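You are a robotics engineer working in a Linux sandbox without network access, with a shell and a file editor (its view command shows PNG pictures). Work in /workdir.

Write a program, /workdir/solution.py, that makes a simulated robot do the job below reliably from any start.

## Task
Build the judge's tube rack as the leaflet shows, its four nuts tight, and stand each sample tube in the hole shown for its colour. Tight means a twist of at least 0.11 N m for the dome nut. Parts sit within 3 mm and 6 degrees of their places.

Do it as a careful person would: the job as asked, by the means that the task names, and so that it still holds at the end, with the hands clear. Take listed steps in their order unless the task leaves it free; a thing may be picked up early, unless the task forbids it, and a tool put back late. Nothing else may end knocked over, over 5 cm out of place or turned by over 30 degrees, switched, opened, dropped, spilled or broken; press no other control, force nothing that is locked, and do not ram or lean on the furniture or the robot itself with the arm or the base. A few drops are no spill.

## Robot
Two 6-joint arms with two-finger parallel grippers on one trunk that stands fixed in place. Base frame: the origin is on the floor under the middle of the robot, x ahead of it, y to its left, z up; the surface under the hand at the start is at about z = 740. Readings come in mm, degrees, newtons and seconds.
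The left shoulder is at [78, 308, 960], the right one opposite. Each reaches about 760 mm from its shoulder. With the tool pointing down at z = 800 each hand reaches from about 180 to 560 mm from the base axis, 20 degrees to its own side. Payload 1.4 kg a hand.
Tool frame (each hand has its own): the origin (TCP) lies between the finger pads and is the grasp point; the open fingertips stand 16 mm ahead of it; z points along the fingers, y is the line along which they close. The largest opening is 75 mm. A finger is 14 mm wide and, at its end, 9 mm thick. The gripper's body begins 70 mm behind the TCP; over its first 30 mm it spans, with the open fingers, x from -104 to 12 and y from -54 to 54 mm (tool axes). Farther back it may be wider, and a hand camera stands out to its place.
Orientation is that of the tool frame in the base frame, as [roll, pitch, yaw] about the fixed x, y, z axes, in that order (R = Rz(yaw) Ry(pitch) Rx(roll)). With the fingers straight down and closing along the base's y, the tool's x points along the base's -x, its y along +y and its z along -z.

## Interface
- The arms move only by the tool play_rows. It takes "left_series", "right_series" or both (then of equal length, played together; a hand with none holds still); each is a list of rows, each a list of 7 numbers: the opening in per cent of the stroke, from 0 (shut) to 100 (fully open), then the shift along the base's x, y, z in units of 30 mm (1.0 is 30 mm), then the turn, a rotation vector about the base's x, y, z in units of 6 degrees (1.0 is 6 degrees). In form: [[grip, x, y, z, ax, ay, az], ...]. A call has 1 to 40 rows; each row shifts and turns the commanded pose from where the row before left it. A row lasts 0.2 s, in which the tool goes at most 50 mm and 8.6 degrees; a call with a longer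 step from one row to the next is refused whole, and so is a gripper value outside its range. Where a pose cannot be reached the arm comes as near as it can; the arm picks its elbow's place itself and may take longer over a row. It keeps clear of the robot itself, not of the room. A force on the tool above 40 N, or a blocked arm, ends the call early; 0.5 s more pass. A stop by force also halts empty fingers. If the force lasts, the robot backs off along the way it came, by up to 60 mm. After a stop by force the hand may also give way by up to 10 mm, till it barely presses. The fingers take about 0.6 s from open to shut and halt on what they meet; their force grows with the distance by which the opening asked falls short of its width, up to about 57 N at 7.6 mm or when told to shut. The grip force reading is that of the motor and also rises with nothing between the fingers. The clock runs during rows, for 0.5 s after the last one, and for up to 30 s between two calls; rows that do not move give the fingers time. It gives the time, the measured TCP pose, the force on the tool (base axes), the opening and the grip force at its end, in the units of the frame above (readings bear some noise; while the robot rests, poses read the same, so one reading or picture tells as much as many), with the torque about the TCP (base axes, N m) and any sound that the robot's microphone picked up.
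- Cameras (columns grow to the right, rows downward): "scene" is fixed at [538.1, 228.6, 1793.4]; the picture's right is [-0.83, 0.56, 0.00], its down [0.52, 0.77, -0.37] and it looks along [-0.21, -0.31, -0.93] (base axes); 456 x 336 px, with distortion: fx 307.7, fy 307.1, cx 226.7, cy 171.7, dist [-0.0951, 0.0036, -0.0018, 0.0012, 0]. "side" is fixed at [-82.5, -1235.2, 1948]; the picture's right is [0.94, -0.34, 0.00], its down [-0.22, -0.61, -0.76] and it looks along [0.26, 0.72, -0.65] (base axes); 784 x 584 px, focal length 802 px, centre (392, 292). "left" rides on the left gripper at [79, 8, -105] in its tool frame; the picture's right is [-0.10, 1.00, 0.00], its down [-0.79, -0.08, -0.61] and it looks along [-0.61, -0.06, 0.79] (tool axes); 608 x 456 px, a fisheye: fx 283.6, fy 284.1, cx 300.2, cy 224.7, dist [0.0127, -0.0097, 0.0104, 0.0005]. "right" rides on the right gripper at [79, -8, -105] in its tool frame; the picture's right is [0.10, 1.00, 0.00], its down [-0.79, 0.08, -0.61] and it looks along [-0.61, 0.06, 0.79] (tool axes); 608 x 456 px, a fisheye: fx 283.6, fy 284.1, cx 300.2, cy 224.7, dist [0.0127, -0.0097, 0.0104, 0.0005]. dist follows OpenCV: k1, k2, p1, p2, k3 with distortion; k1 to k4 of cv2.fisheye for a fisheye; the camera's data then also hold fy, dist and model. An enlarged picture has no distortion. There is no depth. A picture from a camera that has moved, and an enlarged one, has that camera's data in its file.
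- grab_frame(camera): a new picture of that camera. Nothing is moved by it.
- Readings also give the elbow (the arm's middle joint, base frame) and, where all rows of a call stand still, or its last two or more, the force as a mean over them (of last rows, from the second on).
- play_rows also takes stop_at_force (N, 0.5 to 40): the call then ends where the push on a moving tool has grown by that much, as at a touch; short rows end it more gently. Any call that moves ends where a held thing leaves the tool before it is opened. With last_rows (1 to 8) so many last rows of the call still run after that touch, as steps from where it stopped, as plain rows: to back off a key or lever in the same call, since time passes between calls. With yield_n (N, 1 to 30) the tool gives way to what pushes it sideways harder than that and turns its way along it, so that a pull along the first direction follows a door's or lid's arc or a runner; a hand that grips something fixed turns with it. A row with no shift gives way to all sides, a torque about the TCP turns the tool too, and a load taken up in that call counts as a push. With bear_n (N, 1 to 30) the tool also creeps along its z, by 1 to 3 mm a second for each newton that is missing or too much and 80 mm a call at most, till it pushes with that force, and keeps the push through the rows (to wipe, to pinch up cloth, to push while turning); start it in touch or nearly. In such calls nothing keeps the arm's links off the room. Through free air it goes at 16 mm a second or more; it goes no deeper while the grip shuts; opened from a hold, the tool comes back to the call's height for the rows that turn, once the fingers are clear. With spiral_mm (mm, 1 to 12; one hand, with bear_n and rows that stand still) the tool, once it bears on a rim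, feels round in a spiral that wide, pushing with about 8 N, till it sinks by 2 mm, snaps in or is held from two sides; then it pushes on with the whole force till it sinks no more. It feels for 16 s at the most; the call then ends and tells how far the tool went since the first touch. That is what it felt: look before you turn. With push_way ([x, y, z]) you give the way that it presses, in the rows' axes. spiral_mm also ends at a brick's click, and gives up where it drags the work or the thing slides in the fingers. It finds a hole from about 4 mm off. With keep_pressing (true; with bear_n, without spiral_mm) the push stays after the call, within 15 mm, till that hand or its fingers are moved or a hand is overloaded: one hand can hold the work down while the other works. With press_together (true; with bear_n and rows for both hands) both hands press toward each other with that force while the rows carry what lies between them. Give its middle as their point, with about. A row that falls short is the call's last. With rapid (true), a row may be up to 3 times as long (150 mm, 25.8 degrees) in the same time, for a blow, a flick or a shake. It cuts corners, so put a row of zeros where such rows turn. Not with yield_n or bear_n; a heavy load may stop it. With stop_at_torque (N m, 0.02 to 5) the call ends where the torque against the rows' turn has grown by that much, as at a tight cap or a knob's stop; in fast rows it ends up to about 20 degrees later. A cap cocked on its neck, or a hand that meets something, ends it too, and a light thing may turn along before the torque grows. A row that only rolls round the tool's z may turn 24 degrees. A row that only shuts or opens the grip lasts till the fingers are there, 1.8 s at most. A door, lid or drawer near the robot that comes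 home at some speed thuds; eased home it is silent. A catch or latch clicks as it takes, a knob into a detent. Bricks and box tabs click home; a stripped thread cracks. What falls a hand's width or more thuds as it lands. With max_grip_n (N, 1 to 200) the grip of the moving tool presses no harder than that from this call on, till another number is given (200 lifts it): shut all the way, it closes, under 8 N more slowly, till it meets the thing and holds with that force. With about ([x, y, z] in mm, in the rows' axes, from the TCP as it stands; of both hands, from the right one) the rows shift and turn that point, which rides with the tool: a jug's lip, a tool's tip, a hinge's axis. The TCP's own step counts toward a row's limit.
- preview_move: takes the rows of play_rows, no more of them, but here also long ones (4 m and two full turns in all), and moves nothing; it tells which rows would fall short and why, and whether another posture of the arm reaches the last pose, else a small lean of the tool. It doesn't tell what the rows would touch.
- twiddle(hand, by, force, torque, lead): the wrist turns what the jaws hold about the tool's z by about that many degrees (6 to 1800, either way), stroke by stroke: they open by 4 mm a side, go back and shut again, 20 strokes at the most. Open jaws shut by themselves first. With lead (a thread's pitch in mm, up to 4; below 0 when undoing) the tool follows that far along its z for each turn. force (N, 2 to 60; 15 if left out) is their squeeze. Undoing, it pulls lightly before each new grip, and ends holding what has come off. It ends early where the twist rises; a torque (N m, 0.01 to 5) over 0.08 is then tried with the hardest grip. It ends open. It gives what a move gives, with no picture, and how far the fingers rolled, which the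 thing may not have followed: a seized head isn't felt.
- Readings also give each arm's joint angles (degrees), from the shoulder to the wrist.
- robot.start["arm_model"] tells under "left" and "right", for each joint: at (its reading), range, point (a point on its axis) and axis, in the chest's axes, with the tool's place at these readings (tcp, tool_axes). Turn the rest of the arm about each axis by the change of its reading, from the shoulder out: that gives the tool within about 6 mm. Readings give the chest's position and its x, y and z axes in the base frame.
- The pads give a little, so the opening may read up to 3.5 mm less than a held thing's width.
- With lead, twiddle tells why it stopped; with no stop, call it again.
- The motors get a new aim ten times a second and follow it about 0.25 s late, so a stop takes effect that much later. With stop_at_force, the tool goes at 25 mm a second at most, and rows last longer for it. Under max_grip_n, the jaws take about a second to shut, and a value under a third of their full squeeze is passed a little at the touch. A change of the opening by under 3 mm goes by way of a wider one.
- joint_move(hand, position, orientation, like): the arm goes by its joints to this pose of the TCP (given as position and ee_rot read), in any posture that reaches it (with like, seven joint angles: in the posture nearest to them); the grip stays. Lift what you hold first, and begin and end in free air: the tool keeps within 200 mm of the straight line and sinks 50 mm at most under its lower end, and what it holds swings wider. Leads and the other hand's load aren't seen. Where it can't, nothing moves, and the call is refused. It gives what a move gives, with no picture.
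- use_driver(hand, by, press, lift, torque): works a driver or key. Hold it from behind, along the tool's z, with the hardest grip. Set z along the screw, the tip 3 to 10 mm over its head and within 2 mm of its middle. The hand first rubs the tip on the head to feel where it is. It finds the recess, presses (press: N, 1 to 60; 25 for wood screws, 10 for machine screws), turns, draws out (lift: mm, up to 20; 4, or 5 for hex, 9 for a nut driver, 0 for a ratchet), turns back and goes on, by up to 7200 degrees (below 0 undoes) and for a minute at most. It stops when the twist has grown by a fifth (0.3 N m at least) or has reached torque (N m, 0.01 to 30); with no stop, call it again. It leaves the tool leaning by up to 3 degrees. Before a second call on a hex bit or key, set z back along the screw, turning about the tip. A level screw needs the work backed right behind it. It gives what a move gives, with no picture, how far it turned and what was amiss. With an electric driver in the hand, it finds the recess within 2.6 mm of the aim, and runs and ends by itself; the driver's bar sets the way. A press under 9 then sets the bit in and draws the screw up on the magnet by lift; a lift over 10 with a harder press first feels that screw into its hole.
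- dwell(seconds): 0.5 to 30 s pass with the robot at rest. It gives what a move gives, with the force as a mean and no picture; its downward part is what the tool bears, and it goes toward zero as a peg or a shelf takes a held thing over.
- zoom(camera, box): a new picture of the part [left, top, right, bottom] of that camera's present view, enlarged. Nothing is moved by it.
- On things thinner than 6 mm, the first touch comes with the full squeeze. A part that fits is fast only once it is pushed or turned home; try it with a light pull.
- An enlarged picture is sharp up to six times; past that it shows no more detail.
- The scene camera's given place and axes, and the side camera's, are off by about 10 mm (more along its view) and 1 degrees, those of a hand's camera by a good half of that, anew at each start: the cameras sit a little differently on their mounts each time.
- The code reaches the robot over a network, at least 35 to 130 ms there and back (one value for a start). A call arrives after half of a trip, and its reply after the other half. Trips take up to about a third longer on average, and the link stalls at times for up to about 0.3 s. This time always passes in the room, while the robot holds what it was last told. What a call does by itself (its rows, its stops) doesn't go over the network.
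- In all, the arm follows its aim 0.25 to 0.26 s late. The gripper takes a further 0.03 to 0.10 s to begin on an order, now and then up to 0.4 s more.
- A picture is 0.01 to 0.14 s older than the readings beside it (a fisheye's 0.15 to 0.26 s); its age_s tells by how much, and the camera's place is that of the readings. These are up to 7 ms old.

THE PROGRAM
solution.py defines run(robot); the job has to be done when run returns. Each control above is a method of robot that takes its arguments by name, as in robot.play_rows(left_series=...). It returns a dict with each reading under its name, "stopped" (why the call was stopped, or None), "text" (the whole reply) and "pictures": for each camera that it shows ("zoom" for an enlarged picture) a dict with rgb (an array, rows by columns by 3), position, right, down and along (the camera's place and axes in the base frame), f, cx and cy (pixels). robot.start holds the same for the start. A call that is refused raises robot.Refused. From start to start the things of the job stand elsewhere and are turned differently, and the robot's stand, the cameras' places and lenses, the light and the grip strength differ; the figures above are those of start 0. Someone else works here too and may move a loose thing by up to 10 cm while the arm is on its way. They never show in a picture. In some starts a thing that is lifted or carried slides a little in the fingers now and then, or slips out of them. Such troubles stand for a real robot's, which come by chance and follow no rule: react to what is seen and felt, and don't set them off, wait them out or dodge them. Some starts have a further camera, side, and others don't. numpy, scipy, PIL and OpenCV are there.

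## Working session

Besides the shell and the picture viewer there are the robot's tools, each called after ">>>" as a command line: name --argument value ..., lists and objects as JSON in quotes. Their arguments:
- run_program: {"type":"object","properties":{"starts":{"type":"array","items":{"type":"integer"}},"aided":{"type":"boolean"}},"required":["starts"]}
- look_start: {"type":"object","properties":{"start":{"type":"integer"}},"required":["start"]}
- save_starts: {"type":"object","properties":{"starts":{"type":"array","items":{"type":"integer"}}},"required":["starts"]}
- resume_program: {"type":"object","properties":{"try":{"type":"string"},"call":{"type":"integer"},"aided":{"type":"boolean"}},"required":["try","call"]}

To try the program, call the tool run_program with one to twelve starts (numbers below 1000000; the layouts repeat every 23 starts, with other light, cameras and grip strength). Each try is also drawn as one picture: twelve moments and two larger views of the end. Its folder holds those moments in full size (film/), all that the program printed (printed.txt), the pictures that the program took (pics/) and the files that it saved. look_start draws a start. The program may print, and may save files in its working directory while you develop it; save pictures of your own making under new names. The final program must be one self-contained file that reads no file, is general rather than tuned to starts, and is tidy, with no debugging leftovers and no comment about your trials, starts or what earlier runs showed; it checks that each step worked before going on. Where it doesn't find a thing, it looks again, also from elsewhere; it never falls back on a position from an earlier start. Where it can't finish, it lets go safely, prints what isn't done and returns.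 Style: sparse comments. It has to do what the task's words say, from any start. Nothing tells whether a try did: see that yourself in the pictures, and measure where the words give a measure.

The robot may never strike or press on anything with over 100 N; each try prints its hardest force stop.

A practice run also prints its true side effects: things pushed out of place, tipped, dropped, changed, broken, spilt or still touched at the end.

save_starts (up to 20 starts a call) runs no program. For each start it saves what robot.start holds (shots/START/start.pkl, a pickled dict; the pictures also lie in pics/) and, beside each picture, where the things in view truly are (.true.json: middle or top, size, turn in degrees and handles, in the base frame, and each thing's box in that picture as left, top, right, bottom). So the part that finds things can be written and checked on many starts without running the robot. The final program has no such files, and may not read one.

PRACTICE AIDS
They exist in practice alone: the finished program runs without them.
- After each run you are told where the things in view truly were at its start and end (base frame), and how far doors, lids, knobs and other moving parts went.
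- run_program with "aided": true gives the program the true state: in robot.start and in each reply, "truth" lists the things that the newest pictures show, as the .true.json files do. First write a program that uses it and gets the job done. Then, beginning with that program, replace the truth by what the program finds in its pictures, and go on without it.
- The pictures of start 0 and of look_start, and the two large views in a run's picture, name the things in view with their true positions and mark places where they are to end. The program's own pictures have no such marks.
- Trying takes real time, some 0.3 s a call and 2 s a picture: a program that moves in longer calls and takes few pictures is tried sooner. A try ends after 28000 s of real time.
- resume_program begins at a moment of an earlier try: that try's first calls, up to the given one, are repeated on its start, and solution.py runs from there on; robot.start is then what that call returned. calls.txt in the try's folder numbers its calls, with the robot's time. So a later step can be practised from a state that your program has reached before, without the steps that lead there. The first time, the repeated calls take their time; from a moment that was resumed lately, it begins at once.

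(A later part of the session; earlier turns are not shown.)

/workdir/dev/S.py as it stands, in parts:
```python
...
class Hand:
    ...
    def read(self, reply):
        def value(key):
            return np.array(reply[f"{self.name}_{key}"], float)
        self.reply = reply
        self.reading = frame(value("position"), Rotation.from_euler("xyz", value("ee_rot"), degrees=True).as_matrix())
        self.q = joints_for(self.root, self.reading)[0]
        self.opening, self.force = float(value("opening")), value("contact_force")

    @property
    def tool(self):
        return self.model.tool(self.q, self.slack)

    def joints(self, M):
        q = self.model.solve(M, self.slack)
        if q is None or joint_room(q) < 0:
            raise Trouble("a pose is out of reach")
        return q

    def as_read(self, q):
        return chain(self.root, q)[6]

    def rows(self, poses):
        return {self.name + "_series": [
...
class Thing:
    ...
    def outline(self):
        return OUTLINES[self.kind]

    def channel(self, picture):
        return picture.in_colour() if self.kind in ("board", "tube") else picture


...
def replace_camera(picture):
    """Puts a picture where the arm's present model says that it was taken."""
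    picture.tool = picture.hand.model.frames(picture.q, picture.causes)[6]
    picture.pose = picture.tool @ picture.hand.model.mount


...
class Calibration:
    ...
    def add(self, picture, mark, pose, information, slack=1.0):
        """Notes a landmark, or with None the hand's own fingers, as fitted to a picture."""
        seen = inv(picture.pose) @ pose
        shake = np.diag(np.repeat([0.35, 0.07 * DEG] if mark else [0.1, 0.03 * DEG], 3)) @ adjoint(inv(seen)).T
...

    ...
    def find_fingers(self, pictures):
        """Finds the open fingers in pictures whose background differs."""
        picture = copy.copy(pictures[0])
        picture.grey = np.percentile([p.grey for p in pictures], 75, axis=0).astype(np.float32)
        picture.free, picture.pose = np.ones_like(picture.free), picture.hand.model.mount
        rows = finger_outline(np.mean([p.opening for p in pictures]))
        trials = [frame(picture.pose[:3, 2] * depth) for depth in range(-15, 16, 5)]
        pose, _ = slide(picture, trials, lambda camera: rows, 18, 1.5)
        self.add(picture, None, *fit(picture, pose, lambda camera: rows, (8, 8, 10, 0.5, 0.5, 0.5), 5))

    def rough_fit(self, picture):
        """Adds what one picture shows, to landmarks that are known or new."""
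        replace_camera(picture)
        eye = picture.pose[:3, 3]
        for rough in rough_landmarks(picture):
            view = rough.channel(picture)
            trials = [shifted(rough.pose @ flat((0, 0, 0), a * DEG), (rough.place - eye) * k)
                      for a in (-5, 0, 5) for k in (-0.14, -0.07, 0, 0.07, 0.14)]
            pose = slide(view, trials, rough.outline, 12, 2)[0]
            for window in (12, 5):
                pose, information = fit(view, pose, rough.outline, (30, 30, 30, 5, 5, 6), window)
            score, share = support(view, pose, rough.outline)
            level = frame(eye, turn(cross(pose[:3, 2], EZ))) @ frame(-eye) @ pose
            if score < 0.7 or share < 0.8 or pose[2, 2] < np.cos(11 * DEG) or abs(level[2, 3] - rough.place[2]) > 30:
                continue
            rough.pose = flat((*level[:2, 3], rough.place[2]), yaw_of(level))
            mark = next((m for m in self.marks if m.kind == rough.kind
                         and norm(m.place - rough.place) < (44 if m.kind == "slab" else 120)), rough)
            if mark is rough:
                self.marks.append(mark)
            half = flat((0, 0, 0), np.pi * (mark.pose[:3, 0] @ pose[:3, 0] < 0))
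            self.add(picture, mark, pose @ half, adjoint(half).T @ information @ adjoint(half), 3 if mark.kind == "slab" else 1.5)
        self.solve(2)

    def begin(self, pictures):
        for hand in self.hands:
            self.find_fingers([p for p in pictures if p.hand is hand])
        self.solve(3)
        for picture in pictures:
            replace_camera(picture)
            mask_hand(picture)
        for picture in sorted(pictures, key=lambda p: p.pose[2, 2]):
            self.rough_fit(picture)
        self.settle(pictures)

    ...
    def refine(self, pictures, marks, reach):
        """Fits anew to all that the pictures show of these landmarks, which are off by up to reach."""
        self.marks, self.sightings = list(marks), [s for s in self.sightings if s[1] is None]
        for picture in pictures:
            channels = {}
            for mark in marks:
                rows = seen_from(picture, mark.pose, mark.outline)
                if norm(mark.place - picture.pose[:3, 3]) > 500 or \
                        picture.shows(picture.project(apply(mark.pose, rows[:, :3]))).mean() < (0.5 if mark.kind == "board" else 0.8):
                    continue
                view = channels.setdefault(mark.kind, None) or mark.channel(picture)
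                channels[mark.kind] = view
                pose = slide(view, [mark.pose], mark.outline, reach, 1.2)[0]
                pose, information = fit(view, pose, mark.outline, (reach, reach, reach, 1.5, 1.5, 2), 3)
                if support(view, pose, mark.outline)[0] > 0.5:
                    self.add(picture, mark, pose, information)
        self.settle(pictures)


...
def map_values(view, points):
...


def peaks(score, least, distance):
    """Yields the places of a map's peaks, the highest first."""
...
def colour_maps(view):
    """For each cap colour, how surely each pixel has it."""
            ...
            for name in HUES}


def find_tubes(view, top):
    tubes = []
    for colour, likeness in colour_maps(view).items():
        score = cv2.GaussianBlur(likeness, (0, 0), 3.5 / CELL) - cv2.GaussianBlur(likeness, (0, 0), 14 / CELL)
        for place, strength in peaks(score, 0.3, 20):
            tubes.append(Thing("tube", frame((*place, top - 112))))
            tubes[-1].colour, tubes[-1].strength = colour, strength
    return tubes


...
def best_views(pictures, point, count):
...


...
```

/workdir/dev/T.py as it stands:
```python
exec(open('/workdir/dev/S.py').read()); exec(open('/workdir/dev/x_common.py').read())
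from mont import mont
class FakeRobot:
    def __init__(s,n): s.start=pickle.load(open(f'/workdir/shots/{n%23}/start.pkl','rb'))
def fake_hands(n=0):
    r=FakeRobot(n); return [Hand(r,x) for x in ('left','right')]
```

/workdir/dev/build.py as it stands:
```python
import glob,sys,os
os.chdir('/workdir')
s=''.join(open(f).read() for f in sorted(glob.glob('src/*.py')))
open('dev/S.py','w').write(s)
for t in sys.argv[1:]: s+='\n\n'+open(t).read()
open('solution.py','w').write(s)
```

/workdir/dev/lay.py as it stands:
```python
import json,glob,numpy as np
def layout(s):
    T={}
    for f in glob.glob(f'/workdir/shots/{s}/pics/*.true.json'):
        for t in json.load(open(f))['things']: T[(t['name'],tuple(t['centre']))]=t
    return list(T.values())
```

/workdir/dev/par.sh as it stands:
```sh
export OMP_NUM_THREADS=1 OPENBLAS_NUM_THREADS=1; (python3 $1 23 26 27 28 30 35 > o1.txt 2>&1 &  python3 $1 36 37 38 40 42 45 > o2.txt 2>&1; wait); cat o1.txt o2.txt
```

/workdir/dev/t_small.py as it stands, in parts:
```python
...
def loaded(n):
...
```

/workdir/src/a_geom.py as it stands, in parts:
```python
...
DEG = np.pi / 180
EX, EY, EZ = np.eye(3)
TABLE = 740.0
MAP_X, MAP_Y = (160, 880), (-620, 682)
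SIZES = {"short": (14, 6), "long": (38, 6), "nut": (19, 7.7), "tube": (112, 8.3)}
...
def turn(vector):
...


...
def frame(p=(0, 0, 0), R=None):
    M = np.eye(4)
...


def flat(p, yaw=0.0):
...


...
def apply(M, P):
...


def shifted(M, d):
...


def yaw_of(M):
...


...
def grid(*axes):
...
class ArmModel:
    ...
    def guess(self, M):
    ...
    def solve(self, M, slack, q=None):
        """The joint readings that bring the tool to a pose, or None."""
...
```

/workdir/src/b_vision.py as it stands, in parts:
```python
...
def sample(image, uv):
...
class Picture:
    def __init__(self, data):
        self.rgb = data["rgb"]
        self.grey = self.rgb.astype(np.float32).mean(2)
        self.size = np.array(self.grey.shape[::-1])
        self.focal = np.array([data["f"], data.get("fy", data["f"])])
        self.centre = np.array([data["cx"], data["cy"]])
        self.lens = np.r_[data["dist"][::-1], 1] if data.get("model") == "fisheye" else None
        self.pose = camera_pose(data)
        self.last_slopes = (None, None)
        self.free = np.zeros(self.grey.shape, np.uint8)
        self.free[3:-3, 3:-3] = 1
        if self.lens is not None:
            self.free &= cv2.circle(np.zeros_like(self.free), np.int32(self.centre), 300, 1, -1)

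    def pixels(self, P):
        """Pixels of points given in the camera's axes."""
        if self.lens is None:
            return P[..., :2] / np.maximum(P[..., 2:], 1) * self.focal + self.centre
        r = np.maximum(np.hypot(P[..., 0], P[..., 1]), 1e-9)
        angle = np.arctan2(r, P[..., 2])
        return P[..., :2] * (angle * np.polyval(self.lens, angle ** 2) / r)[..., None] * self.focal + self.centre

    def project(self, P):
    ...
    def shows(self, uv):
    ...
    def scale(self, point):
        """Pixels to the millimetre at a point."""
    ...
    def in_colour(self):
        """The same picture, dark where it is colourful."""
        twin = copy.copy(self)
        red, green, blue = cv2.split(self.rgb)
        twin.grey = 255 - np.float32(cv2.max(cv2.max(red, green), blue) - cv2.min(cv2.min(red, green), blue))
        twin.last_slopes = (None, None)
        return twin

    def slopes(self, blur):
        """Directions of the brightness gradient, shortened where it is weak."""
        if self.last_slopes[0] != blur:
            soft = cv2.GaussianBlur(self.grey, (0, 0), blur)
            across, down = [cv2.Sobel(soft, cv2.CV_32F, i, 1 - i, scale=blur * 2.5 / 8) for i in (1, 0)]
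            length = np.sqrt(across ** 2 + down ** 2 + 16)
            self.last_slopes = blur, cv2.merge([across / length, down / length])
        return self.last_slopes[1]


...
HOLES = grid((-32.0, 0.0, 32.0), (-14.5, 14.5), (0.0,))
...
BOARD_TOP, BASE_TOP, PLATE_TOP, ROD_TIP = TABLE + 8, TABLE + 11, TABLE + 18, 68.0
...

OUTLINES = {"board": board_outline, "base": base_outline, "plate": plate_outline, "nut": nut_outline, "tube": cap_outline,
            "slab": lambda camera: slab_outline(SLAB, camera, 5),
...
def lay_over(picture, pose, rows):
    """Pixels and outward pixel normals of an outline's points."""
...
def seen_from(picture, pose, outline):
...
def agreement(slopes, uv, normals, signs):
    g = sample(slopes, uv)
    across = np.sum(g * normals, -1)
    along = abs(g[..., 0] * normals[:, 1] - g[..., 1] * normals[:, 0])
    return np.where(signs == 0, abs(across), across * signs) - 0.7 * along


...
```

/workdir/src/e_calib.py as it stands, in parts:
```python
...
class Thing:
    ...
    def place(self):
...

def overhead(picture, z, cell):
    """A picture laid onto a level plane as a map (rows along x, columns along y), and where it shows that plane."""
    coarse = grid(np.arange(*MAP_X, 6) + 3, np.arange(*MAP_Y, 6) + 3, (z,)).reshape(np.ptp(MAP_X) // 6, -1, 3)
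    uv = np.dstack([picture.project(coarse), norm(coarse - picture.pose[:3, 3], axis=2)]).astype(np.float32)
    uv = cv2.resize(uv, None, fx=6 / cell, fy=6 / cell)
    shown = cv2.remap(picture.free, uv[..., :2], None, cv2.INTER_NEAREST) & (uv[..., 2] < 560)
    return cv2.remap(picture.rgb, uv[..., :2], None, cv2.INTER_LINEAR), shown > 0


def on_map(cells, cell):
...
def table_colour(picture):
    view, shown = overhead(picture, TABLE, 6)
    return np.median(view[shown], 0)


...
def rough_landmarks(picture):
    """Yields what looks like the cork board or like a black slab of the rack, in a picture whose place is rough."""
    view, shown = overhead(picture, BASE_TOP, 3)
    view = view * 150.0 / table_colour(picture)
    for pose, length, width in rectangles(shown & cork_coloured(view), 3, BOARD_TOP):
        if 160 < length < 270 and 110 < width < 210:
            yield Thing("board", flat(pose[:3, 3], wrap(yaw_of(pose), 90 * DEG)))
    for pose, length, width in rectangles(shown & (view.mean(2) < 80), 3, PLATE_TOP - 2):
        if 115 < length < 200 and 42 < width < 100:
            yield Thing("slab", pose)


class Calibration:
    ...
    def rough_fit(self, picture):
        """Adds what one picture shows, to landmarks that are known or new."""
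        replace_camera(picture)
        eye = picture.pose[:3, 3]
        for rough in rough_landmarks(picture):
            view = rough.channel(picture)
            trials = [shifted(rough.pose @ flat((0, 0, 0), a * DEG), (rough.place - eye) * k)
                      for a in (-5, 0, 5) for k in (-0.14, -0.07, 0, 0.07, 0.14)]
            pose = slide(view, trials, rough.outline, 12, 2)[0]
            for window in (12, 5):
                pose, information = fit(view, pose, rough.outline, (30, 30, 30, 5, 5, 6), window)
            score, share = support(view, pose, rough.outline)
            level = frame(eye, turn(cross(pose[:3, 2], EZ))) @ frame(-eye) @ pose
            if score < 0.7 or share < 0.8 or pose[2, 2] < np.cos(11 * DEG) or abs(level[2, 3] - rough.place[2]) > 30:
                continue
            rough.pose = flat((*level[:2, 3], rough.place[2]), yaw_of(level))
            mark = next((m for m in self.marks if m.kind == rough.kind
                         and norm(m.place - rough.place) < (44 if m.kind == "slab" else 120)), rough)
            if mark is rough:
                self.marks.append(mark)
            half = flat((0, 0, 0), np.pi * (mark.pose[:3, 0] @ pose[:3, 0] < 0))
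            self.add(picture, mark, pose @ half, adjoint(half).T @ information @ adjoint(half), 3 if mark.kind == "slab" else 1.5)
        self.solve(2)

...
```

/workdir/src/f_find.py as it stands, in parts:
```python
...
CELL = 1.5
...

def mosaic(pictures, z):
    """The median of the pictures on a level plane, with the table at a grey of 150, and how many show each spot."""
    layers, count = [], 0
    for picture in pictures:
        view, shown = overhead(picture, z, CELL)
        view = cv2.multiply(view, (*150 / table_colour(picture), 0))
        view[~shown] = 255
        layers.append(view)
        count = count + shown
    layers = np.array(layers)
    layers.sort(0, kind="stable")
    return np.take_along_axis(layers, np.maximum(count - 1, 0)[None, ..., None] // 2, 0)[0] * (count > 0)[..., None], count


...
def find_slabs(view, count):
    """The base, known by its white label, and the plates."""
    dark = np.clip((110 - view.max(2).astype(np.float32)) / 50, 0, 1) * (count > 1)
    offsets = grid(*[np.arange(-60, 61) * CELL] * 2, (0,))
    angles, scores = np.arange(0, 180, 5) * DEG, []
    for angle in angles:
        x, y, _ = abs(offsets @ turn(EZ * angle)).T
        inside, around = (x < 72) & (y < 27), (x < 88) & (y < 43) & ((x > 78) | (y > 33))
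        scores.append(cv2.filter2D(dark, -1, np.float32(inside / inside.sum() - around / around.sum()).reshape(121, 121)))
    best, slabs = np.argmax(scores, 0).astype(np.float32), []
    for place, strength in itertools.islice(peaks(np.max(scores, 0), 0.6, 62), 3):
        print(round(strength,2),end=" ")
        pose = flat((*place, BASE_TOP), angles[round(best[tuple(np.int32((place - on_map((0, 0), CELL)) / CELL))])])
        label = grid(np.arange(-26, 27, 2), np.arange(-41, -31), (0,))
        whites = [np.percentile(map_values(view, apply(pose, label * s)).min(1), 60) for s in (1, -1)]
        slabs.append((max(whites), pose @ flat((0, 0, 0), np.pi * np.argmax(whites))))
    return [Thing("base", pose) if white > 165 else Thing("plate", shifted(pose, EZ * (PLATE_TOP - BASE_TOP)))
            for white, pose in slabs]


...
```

View /workdir/dev/m.png

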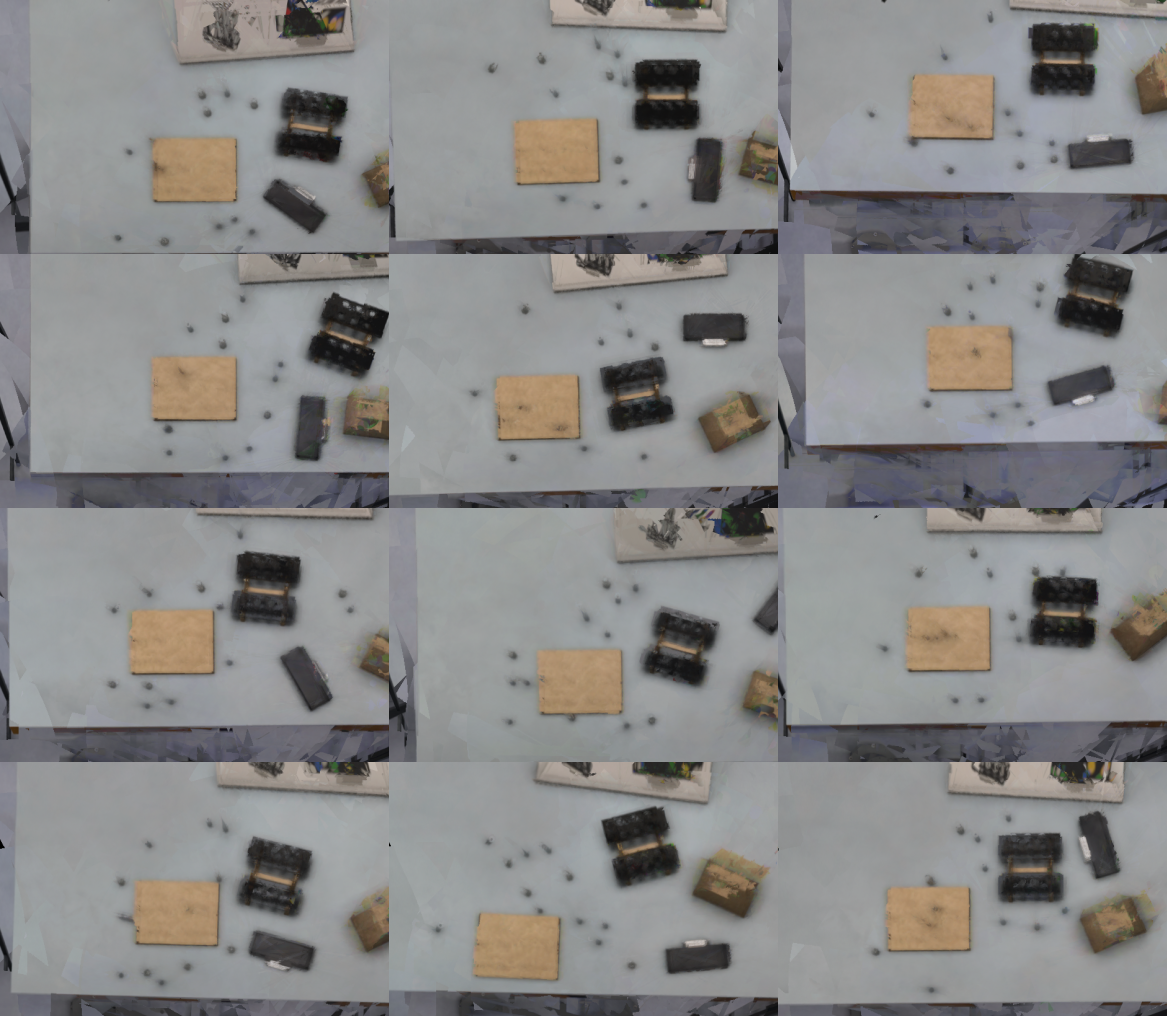

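```bash
cd /workdir && python3 - <<'E'
import re
s=open('src/e_calib.py').read()
s=s.replace('''def overhead(picture, z, cell):
    """A picture laid onto a level plane as a map (rows along x, columns along y), and where it shows that plane."""
    coarse = grid(np.arange(*MAP_X, 6) + 3, np.arange(*MAP_Y, 6) + 3, (z,)).reshape(np.ptp(MAP_X) // 6, -1, 3)
''','''def level(z):
    return frame(EZ * z)


def overhead(picture, plane, cell):
    """A picture laid onto a plane as a map (rows along x, columns along y), and where it shows that plane."""
    coarse = apply(plane, grid(np.arange(*MAP_X, 6) + 3, np.arange(*MAP_Y, 6) + 3, (0,))).reshape(np.ptp(MAP_X) // 6, -1, 3)
''')
s=s.replace("overhead(picture, TABLE, 6)","overhead(picture, level(TABLE), 6)").replace("overhead(picture, BASE_TOP, 3)","overhead(picture, level(BASE_TOP), 3)")
s=s.replace("            level = frame(eye","            upright = frame(eye").replace("abs(level[2, 3]","abs(upright[2, 3]").replace("flat((*level[:2, 3], rough.place[2]), yaw_of(level))","flat((*upright[:2, 3], rough.place[2]), yaw_of(upright))")
open('src/e_calib.py','w').write(s)
s=open('src/f_find.py').read()
s=s.replace("def mosaic(pictures, z):","def mosaic(pictures, plane):").replace("on a level plane","on a plane").replace("overhead(picture, z, CELL)","overhead(picture, plane, CELL)").replace('        print(round(strength,2),end=" ")\n','')
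s+='''

def find_leaflet(view):
    """The middle of the leaflet's foot, with x pointing away from the robot."""
    red, green, blue = cv2.split(cv2.blur(view, (3, 3)).astype(np.int16))
    cream = np.uint8((red - green > 4) & (red > blue + 6) & (red < 1.25 * blue) & (green > 125))
    cream = cv2.morphologyEx(cream, cv2.MORPH_OPEN, np.ones((5, 5))).astype(np.float32)
    offsets = grid(np.arange(-45, 46) * CELL, np.arange(-145, 146) * CELL, (0,))
    angles, scores = np.arange(-16, 17, 2) * DEG, []
    for angle in angles:
        x, y, _ = (offsets @ turn(EZ * angle)).T
        kernel = np.sign(x) * (abs(x) < 15) * (abs(y) < 212)
        scores.append(cv2.filter2D(cream, -1, np.float32(kernel / np.sum(kernel > 0)).reshape(91, 291), borderType=cv2.BORDER_CONSTANT))
    k, i, j = np.unravel_index(np.argmax(scores), np.shape(scores))
    print(scores[k][i, j])
    return flat((*on_map((i, j), CELL), TABLE), angles[k]) if scores[k][i, j] > 0.25 else None
'''
open('src/f_find.py','w').write(s)
E
python3 dev/build.py; cd dev; sed -i 's/mosaic(pics,\([0-9]*\))/mosaic(pics,level(\1))/g' t_small.py t_boot.py
cat > t_leaf.py <<'E'
from t_small import *
for n in map(int,sys.argv[1:]):
    hands,pics,marks,T=loaded(n)
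    low,count=mosaic(pics,level(741)); L=find_leaflet(low); print(n,L[:2,3],yaw_of(L)/DEG)
    ims=[]
    for a in (60,65,70,75) if n==23 else (70,):
        v,c=mosaic(pics,L@frame(R=turn(-EY*a*DEG))@frame((-200,0,0)))
        ims.append(v[10:280,240:590][::-1,::-1,::-1])
    cv2.imwrite(f'leaf{n}.png',np.hstack(ims))
E
bash par.sh t_leaf.py; python3 -c "
import cv2,numpy as np
ims=[cv2.imread(f'leaf{n}.png') for n in (26,27,28,30,35,36,37,38)]
cv2.imwrite('m.png',np.vstack([cv2.imread('leaf23.png')]+[np.hstack(ims[i:i+4]) for i in range(0,8,4)]))"
```

```text
0.94585985
23 [684.25 -17.75] 4.0
0.92364794
26 [756.25  18.25] -2.0
0.90092
27 [ 790.75 -146.75] -4.0
0.8501237
28 [ 765.25 -164.75] 2.0
0.9451716
30 [751.75  16.75] 6.0
0.9085198
35 [846.25 -55.25] 0.0
0.9027925
36 [804.25 -62.75] -2.0
0.45245668
37 [ 714.25 -139.25] 2.0
0.97016096
38 [766.75  49.75] 0.0
0.92604387
40 [ 754.75 -115.25] -4.0
0.9062278
42 [750.25  54.25] -8.0
0.9147204
45 [736.75   0.25] -4.0
```

View /workdir/dev/m.png

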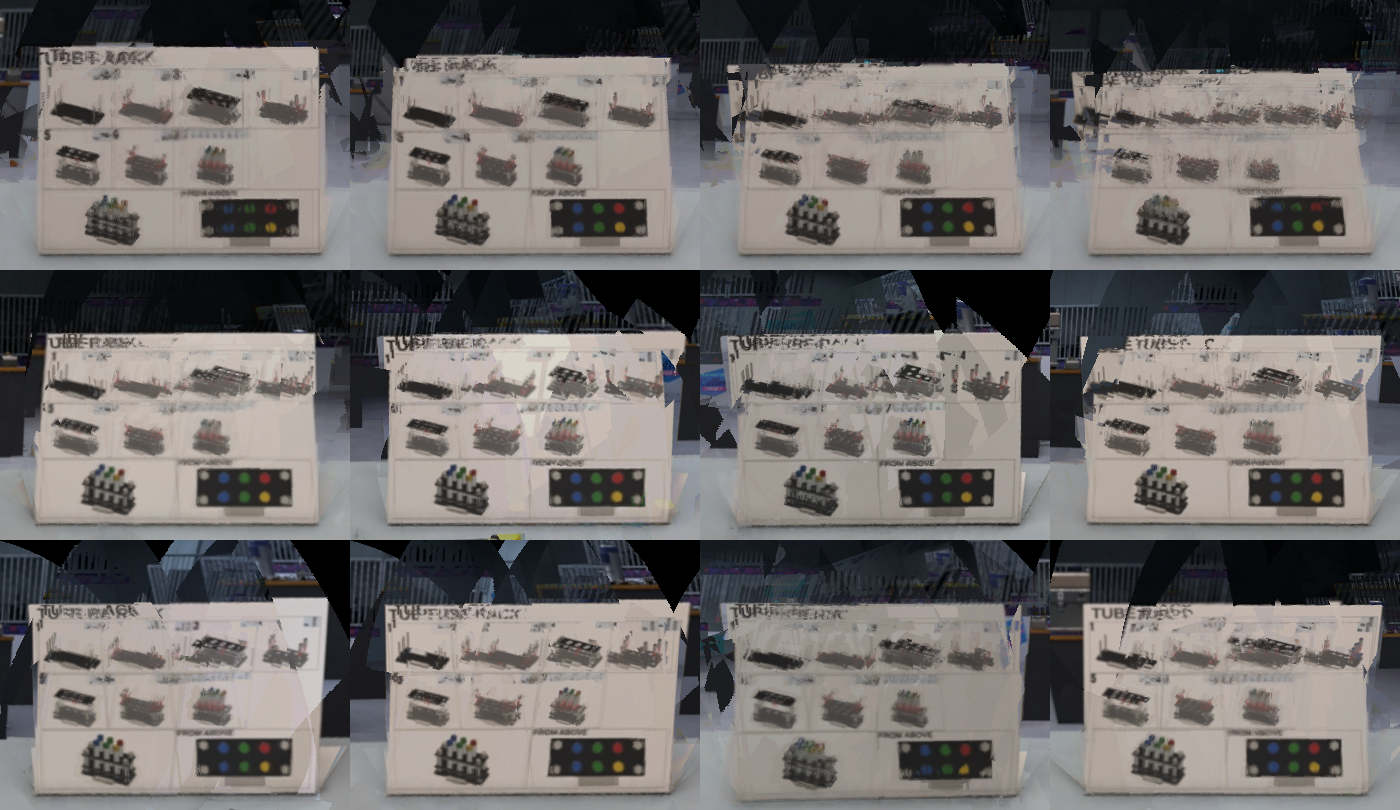

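```bash
cd /workdir/dev && cat > t_tmp.py <<'E'
from t_small import *
hands,pics,marks,T=loaded(42)
P=[m for m in marks if m.kind=='plate']; c=(P[0].place+P[1].place)/2
M=frame(c,P[0].pose[:3,:3]); M[2,3]=0
ims=[]
for z in (754,747):
    v,_=mosaic(pics,M@frame((-500,0,z))); i,j=int((500-160)/1.5),int(620/1.5)
    ims.append(cv2.resize(v[i-70:i+70,j-70:j+70,::-1],None,fx=3,fy=3,interpolation=cv2.INTER_CUBIC))
tubes=[t for t in find_tubes(mosaic(pics,level(856))[0],858) if t.strength>.55]; print([(t.colour,t.place.round()) for t in tubes])
c=np.mean([t.place for t in tubes],0)
for z in (775,):
    v,_=mosaic(pics,frame((c[0]-500,c[1],z))); ims.append(cv2.resize(v[i-70:i+70,j-70:j+70,::-1],None,fx=3,fy=3,interpolation=cv2.INTER_CUBIC))
L=pickle.load(open('../runs/012_start1/log.pkl','rb'))
row=[cv2.resize(d['rgb'][:,:,::-1],(420,420)) for d in L if d['tag']=='stand']
p=best_views(pics,c+EZ*60,3)[1]; u=p.project(c+EZ*50).astype(int); row.append(cv2.resize(cv2.getRectSubPix(p.rgb[:,:,::-1].copy(),(280,280),tuple(map(float,u))),(420,420)))
cv2.imwrite('m.png',np.vstack([np.hstack(ims),np.hstack(row[:3])]))
E
python3 t_tmp.py
```

```text
[('red', array([ 488., -181.,  746.])), ('yellow', array([ 554., -162.,  746.])), ('green', array([ 515., -246.,  746.])), ('green', array([ 506., -139.,  746.])), ('blue', array([ 470., -223.,  746.])), ('blue', array([ 534., -204.,  746.]))]
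```

View /workdir/dev/m.png

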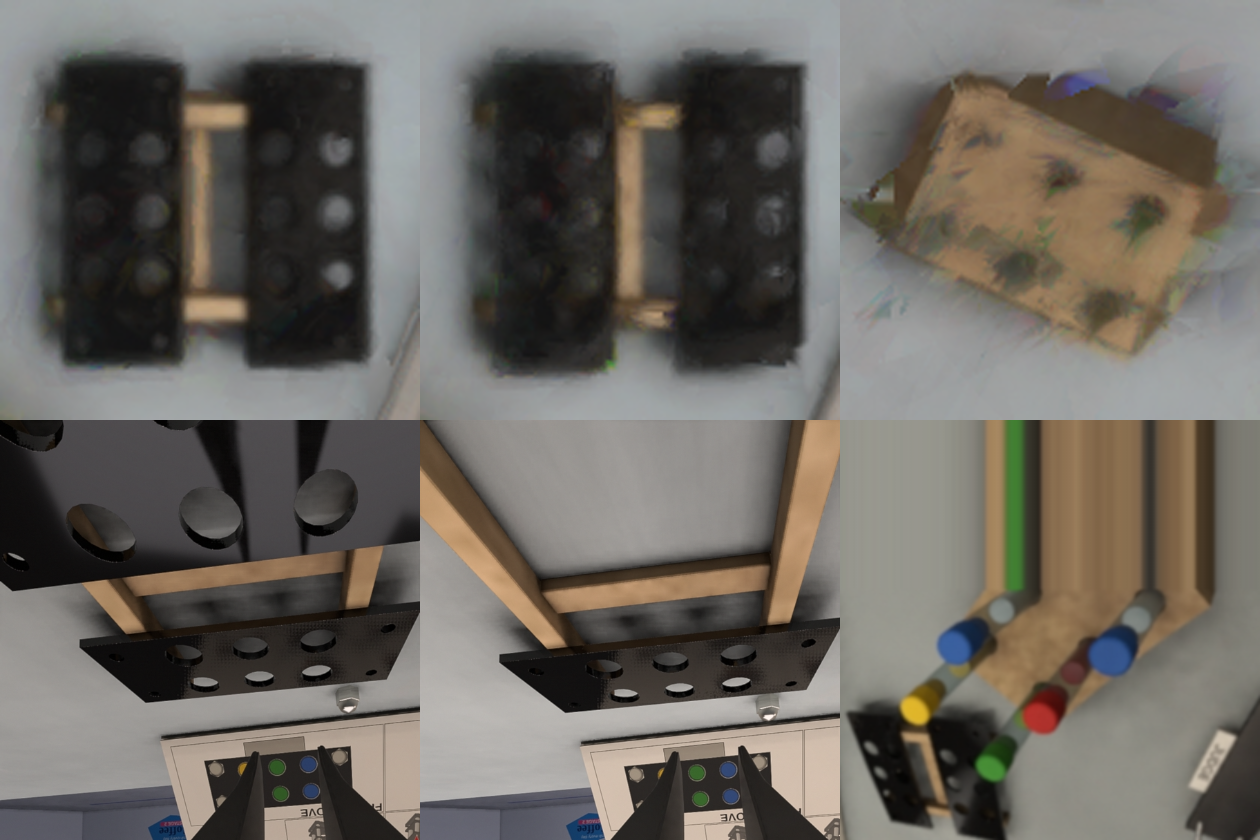

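```bash
cd /workdir && python3 - <<'E'
s=open('src/a_geom.py').read()
s=s.replace("MAP_X, MAP_Y = (160, 880)","MAP_X, MAP_Y = (160, 904)")
open('src/a_geom.py','w').write(s)
s=open('src/b_vision.py').read()
s=s.replace('''OUTLINES = {"board"''','''def moved_outline(outline, M):
    def moved(camera):
        rows = outline(apply(inv(M), camera)).copy()
        rows[:, :9] = (rows[:, :9].reshape(-1, 3) @ M[:3, :3].T).reshape(-1, 9)
        rows[:, :3] += M[:3, 3]
        return rows
    return moved


OUTLINES = {"board"''')
# leaner pictures
s=s.replace('''        self.grey = self.rgb.astype(np.float32).mean(2)
        self.size = np.array(self.grey.shape[::-1])
''','''        self.size = np.array(self.rgb.shape[1::-1])
''').replace('''        self.last_slopes = (None, None)
        self.free = np.zeros(self.grey.shape, np.uint8)''','''        self.cache = {}
        self.free = np.zeros(self.rgb.shape[:2], np.uint8)''')
s=s.replace('''    def pixels(self, P):''','''    @property
    def grey(self):
        if "grey" not in self.cache:
            self.cache["grey"] = self.rgb.mean(2, dtype=np.float32)
        return self.cache["grey"]

    def pixels(self, P):''')
s=s.replace('''        twin.grey = 255 - np.float32(cv2.max(cv2.max(red, green), blue) - cv2.min(cv2.min(red, green), blue))
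        twin.last_slopes = (None, None)
''','''        twin.cache = {"grey": 255 - np.float32(cv2.max(cv2.max(red, green), blue) - cv2.min(cv2.min(red, green), blue))}
''')
s=s.replace('''        if self.last_slopes[0] != blur:
            soft = cv2.GaussianBlur(self.grey, (0, 0), blur)''','''        if self.cache.get("blur") != blur:
            soft = cv2.GaussianBlur(self.grey, (0, 0), blur)''').replace('''            self.last_slopes = blur, cv2.merge([across / length, down / length])
        return self.last_slopes[1]''','''            self.cache.update(blur=blur, slopes=np.int16(1000 * cv2.merge([across / length, down / length])))
        return self.cache["slopes"]''').replace("    g = sample(slopes, uv)\n","    g = sample(slopes, uv) * np.float32(0.001)\n")
open('src/b_vision.py','w').write(s)
s=open('src/e_calib.py').read()
s=s.replace("picture.grey = np.percentile([p.grey for p in pictures], 75, axis=0).astype(np.float32)",'picture.cache = {"grey": np.float32(np.percentile([p.rgb[..., 1] for p in pictures], 75, axis=0))}')
s=s.replace('''        for picture in pictures:
            replace_camera(picture)

    def refine''','''        for picture in pictures:
            replace_camera(picture)
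            picture.cache.clear()

    def refine''').replace("        self.solve(2)\n","        self.solve(2)\n        picture.cache.clear()\n").replace("""                    self.add(picture, mark, pose, information)
        self.settle""","""                    self.add(picture, mark, pose, information)
            picture.cache.clear()
        self.settle""")
open('src/e_calib.py','w').write(s)
s=open('src/f_find.py').read()
s=s[:s.index("def find_tubes")]+'''def colour_scores(view):
    return {colour: cv2.GaussianBlur(likeness, (0, 0), 3.5 / CELL) - cv2.GaussianBlur(likeness, (0, 0), 14 / CELL)
            for colour, likeness in colour_maps(view).items()}


def find_leaflet(view):
    """The middle of the leaflet's foot, with x pointing away from the robot."""
    red, green, blue = cv2.split(cv2.blur(view.astype(np.float32), (3, 3)))
    cream = np.clip((red - (green + blue) / 2 - 2) / 5, 0, 1) * (red < 1.25 * blue) * (green > 115)
    offsets = grid(np.arange(-45, 46) * CELL, np.arange(-145, 146) * CELL, (0,))
    best = (0.25, None)
    for angle in np.arange(-16, 17, 2) * DEG:
        x, y, _ = (offsets @ turn(EZ * angle)).T
        kernel = np.sign(x) * (abs(x) < 15) * (abs(y) < 212)
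        score = cv2.filter2D(cream, -1, np.float32(kernel / np.sum(kernel > 0)).reshape(91, 291), borderType=cv2.BORDER_CONSTANT)
        score[:round(340 / CELL)] = 0
        for place, strength in itertools.islice(peaks(score, best[0], 1), 1):
            best = (strength, flat((*place, TABLE), angle))
    return best[1]


def read_map(pictures, leaflet):
    """The colour that the leaflet shows for each hole, or None."""
    plane = leaflet @ frame(R=turn(-EY * 66 * DEG)) @ frame((-200, 0, 0))
    scores = colour_scores(mosaic(pictures, plane)[0])
    dots = grid(np.arange(230, 285, 2), np.arange(-170, -60, 2), (0,))[:, None] + HOLES[:, [1, 0, 2]] * (1, -1, 0)
    values = np.array([map_values(score, dots.reshape(-1, 3)).reshape(-1, 6) for score in scores.values()])
    values = values[:, values.max(0).sum(1).argmax()]
    return [list(scores)[k] for k in values.argmax(0)] if values.max(0).min() > 0.25 else None


def best_views(pictures, point, count):
    around = point + grid((-14, 14), (-14, 14), (0, 30))
    showing = [p for p in pictures if p.shows(p.project(around)).all()]
    return sorted(showing, key=lambda p: norm(p.pose[:3, 3] - point))[:count]


def vote(pictures, pose, outline, reach):
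    """Shifts an outline over the ground to where the pictures together bear it out best. Returns how well, and there."""
    shifts, total = grid(*[np.arange(-reach, reach + 0.1, 1.25)] * 2, (0,)), []
    for picture in pictures:
        rows = seen_from(picture, pose, outline)
        uv, normals = lay_over(picture, pose, rows)
        middle = apply(pose, rows[:, :3].mean(0))
        moved = uv + (picture.project(middle + shifts) - picture.project(middle))[:, None]
        blur = 0.8 if picture.lens is not None else max(1, round(0.4 * picture.scale(middle)))
        scores = agreement(picture.slopes(blur), moved, normals, rows[:, 9]).mean(1)
        total.append((scores + cv2.dilate(scores.reshape(round(len(shifts) ** 0.5), -1), np.ones((3, 3))).ravel()) / 2)
    total = np.sort(total, 0)[len(total) // 4:].mean(0)
    return total.max(), shifted(pose, shifts[total.argmax()])


def find_tubes(pictures, leaflet):
    """Upright tubes, the surest first."""
    view, count = mosaic(pictures, level(TABLE + 116))
    tubes = []
    for colour, score in colour_scores(view).items():
        for place, strength in peaks(score * (count > 1), 0.4, 20):
            tube = Thing("tube", frame((*place, TABLE + 6)))
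            views = [tube.channel(p) for p in best_views(pictures, tube.place + EZ * 95, 6)]
            if views and apply(inv(leaflet), tube.place)[0] < 0:
                tube.colour = colour
                tube.score, tube.pose = vote(views, tube.pose, tube.outline, 4)
                tubes.append(tube)
    return sorted(tubes, key=lambda tube: -tube.score)


def resting_poses(kind, lying):
    """The ways in which a small part can rest on the ground at the origin."""
    if not lying:
        return [flat((0, 0, 0), a * DEG) for a in (range(0, 60, 15) if kind == "nut" else (0,))]
    length, radius = SIZES[kind]
    side = frame((-length / 2, 0, radius), turn(EY * 90 * DEG) @ turn(EZ * 30 * DEG * (kind == "nut")))
    return [flat((0, 0, 0), a * DEG) @ side for a in range(0, 180 if kind in ("short", "long") else 360, 10 if kind == "long" else 20)]


def guesses(pictures, place, reach, lying):
    """For each kind of small part, how well it would explain the pictures of a place, and in which pose."""
    return {kind: max((vote(pictures, shifted(pose, place), OUTLINES[kind], reach) for pose in resting_poses(kind, lying)),
                      key=lambda guess: guess[0]) for kind in ("short", "long", "nut")}


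def dark_spots(view, allowed):
    grey = cv2.GaussianBlur(view.mean(2, dtype=np.float32), (0, 0), 1.0)
    around = cv2.morphologyEx(grey, cv2.MORPH_CLOSE, cv2.getStructuringElement(cv2.MORPH_ELLIPSE, (17, 17)))
    return peaks(cv2.GaussianBlur((around - grey) * allowed, (0, 0), 2.2), 5, 11)


def region(points):
    cells = (np.asarray(points)[:, :2] - (MAP_X[0], MAP_Y[0])) / CELL - 0.5
    shape = round(np.ptp(MAP_X) / CELL), round(np.ptp(MAP_Y) / CELL)
    return cv2.fillConvexPoly(np.zeros(shape, np.uint8), cv2.convexHull(np.int32(np.round(cells[:, ::-1]))), 1) > 0


def corners(pose, x, y):
    return apply(pose, grid((-x, x), (-y, y), (0,)))


def table_top(view):
    """Where the map shows the table's top."""
    plain = cv2.morphologyEx(np.uint8(abs(view - np.float32(150)).max(2) < 14), cv2.MORPH_OPEN, np.ones((9, 9)))
    contour = max(cv2.findContours(plain, cv2.RETR_EXTERNAL, cv2.CHAIN_APPROX_SIMPLE)[0], key=cv2.contourArea)
    return region(on_map(contour[:, 0, ::-1], CELL))
'''
open('src/f_find.py','w').write(s)
E
python3 dev/build.py; cd dev
cat > t_leaf.py <<'E'
from t_small import *
exec(open('S.py').read())
for n in map(int,sys.argv[1:]):
    hands,pics,marks,T=loaded(n); t0=time.time()
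    low,count=mosaic(pics,level(741)); L=find_leaflet(low); m=read_map(pics,L); tubes=find_tubes(pics,L); t1=time.time()
    print(n,L[:2,3],''.join(c[0] for c in m),' '.join('%s%.0f'%(t.colour[0],100*t.score) for t in tubes),'t%.0f'%(t1-t0))
    board=marks[0]; top=table_top(low)
    allowed=top&(count>1)&~region(corners(board.pose,74,99))&~region(apply(L,grid((-6,300),(-220,220),(0,))))
    for m in marks[1:]: allowed&=~region(corners(m.pose,74,29))
    cands=[(np.r_[p,740],s) for p,s in dark_spots(low,allowed)]+[(np.r_[p,748],s) for p,s in dark_spots(mosaic(pics,level(749))[0],region(corners(board.pose,73,98)))]
    rows=[]; k=0
    for p,s in cands:
        views=best_views(pics,p,7)
        if len(views)<2: continue
        f,M=vote(views[:4],frame(p),OUTLINES['short'],6.25)
        if f+s/200<.36: continue
        k+=1
        g=guesses(views,p,5,False); l=guesses(views[:4],p,5,True) if s>15 else None
        t=min([t for t in T if 'spacer' in t[0]],key=lambda t:norm(t[1][:2]-p[:2])); d=norm(t[1][:2]-p[:2])
        rows.append((t[0][0].upper() if d<11 else '-',p,s,f,[v[0] for v in g.values()],[v[0] for v in l.values()] if l else [0,0,0],[v[1] for v in g.values()]))
    print('   ',len(cands),k,'t%.0f'%(time.time()-t1),sum(r[0]!='-' for r in rows))
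    pickle.dump(rows,open(f'rows{n}.pkl','wb'))
    ims=[]
    for r in sorted(rows,key=lambda r:-max(r[4]+r[5]))[:18]:
        v=best_views(pics,r[1],1)[0]; u=v.project(r[1]+EZ*8); im=cv2.resize(cv2.getRectSubPix(v.rgb[:,:,::-1].copy(),(50,50),tuple(map(float,u))),(84,84),interpolation=cv2.INTER_CUBIC)
        im=np.vstack([im,np.zeros((36,84,3),np.uint8)])
        for i,tx in enumerate(('%s %.0f %.0f'%(r[0],r[2],100*r[3]),' '.join('%.0f'%(100*v) for v in r[4]),' '.join('%.0f'%(100*v) for v in r[5]))): cv2.putText(im,tx,(1,94+12*i),0,.38,(255,255,255),1,cv2.LINE_AA)
        ims.append(im)
    ims+=[ims[0]*0]*(18-len(ims)); cv2.imwrite(f'leaf{n}.png',np.hstack(ims))
E
bash par.sh t_leaf.py; python3 -c "
import cv2,numpy as np
cv2.imwrite('m.png',np.vstack([cv2.imread(f'leaf{n}.png') for n in (23,26,27,28,30,35,36,37,38,40,42,45)]))"
```

```text
23 [684.25 -25.25] bbggyr y81 r68 g62 b45 g40 b38 g-16 t9
    412 157 t53 26
26 [754.75  16.75] bbggyr y79 g70 r60 b46 b34 g32 t6
    421 153 t51 20
27 [ 789.25 -151.25] bbggyr y83 b76 r70 g65 b55 g28 b-2 y-18 t7
    183 66 t17 15
28 [ 763.75 -167.75] bbggyr r80 y80 g69 b63 b59 g30 y-1 t5
    250 122 t30 28
30 [751.75  13.75] bbggyr y84 r80 g78 g60 b60 b50 t6
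    375 138 t43 25
Traceback (most recent call last):
  File "/workdir/dev/t_leaf.py", line 6, in <module>
    print(n,L[:2,3],''.join(c[0] for c in m),' '.join('%s%.0f'%(t.colour[0],100*t.score) for t in tubes),'t%.0f'%(t1-t0))
                                          ^
TypeError: 'NoneType' object is not iterable
36 [802.75 -64.25] bbggyr g80 r73 y71 b63 b47 g36 t8
    387 147 t52 20
Traceback (most recent call last):
  File "/workdir/dev/t_leaf.py", line 6, in <module>
    print(n,L[:2,3],''.join(c[0] for c in m),' '.join('%s%.0f'%(t.colour[0],100*t.score) for t in tubes),'t%.0f'%(t1-t0))
                                          ^
TypeError: 'NoneType' object is not iterableTraceback (most recent call last):
  File "<string>", line 3, in <module>
    cv2.imwrite('m.png',np.vstack([cv2.imread(f'leaf{n}.png') for n in (23,26,27,28,30,35,36,37,38,40,42,45)]))
                        ~~~~~~~~~^^^^^^^^^^^^^^^^^^^^^^^^^^^^^^^^^^^^^^^^^^^^^^^^^^^^^^^^^^^^^^^^^^^^^^^^^^^^^
    return _nx.concatenate(arrs, 0, dtype=dtype, casting=casting)
           ~~~~~~~~~~~~~~~^^^^^^^^^^^^^^^^^^^^^^^^^^^^^^^^^^^^^^^
ValueError: all the input array dimensions except for the concatenation axis must match exactly, but along dimension 1, the array at index 0 has size 1512 and the array at index 5 has size 350
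```

View /workdir/dev/m.png

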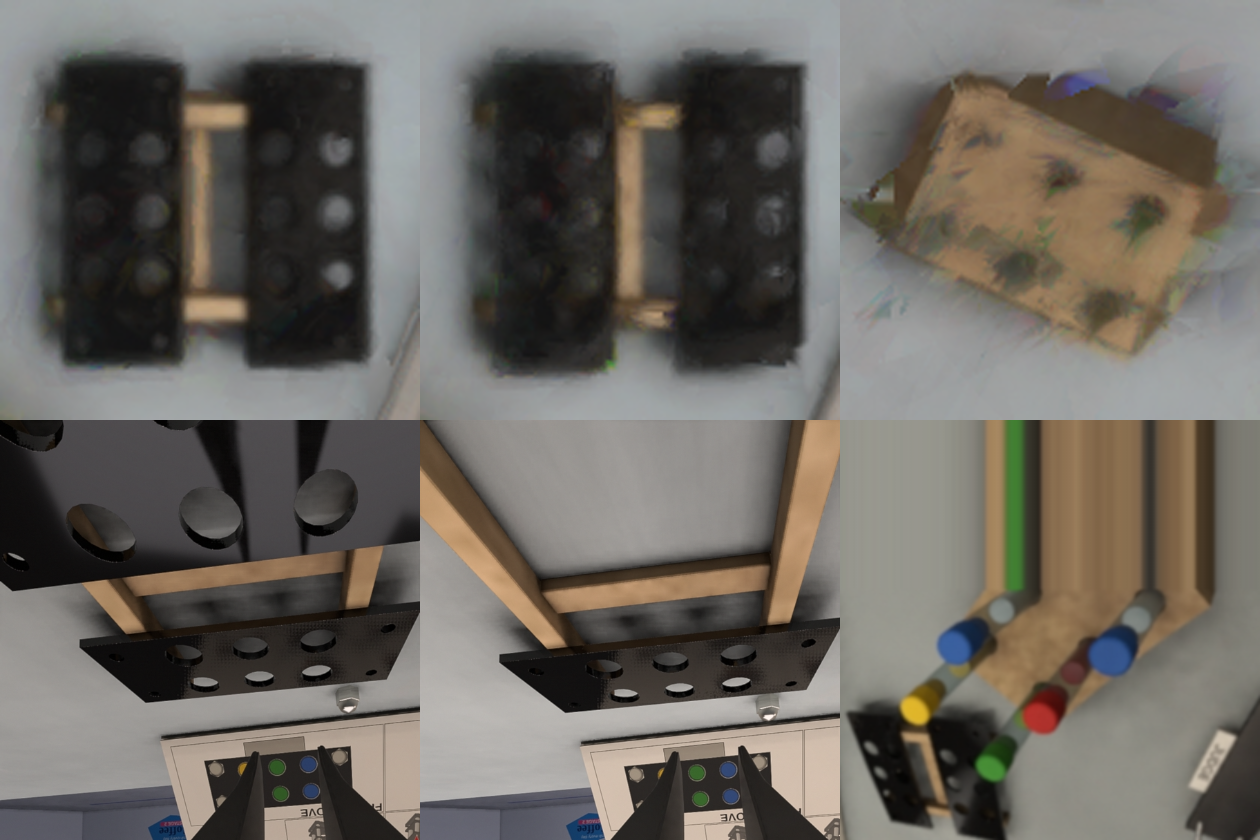

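```bash
cd /workdir/dev && python3 -c "
import cv2,numpy as np
cv2.imwrite('m.png',np.vstack([cv2.imread(f'leaf{n}.png') for n in (23,26,27,28,30,36)]))"
cat > t_tmp.py <<'E'
from t_small import *
ims=[]
for n in (35,37):
    hands,pics,marks,T=loaded(n)
    low,count=mosaic(pics,level(741)); L=find_leaflet(low); print(L[:2,3],yaw_of(L)/DEG)
    v,c=mosaic(pics,L@frame(R=turn(-EY*66*DEG))@frame((-200,0,0)))
    ims.append(cv2.resize(v[10:130,240:440][::-1,::-1,::-1],None,fx=3,fy=3))
    print([(k,[round(float(s),2) for p,s in peaks(x,.1,15)]) for k,x in colour_scores(v[10:130,240:440]).items()])
cv2.imwrite('m2.png',np.hstack(ims))
E
python3 t_tmp.py
```

```text
[844.75 -53.75] 0.0
[('red', [0.7]), ('yellow', [0.73]), ('green', [0.2, 0.12]), ('blue', [0.46, 0.37])]
[ 705.25 -140.75] 4.0
[('red', [0.72]), ('yellow', [0.75]), ('green', [0.34, 0.27]), ('blue', [0.56, 0.51])]
```

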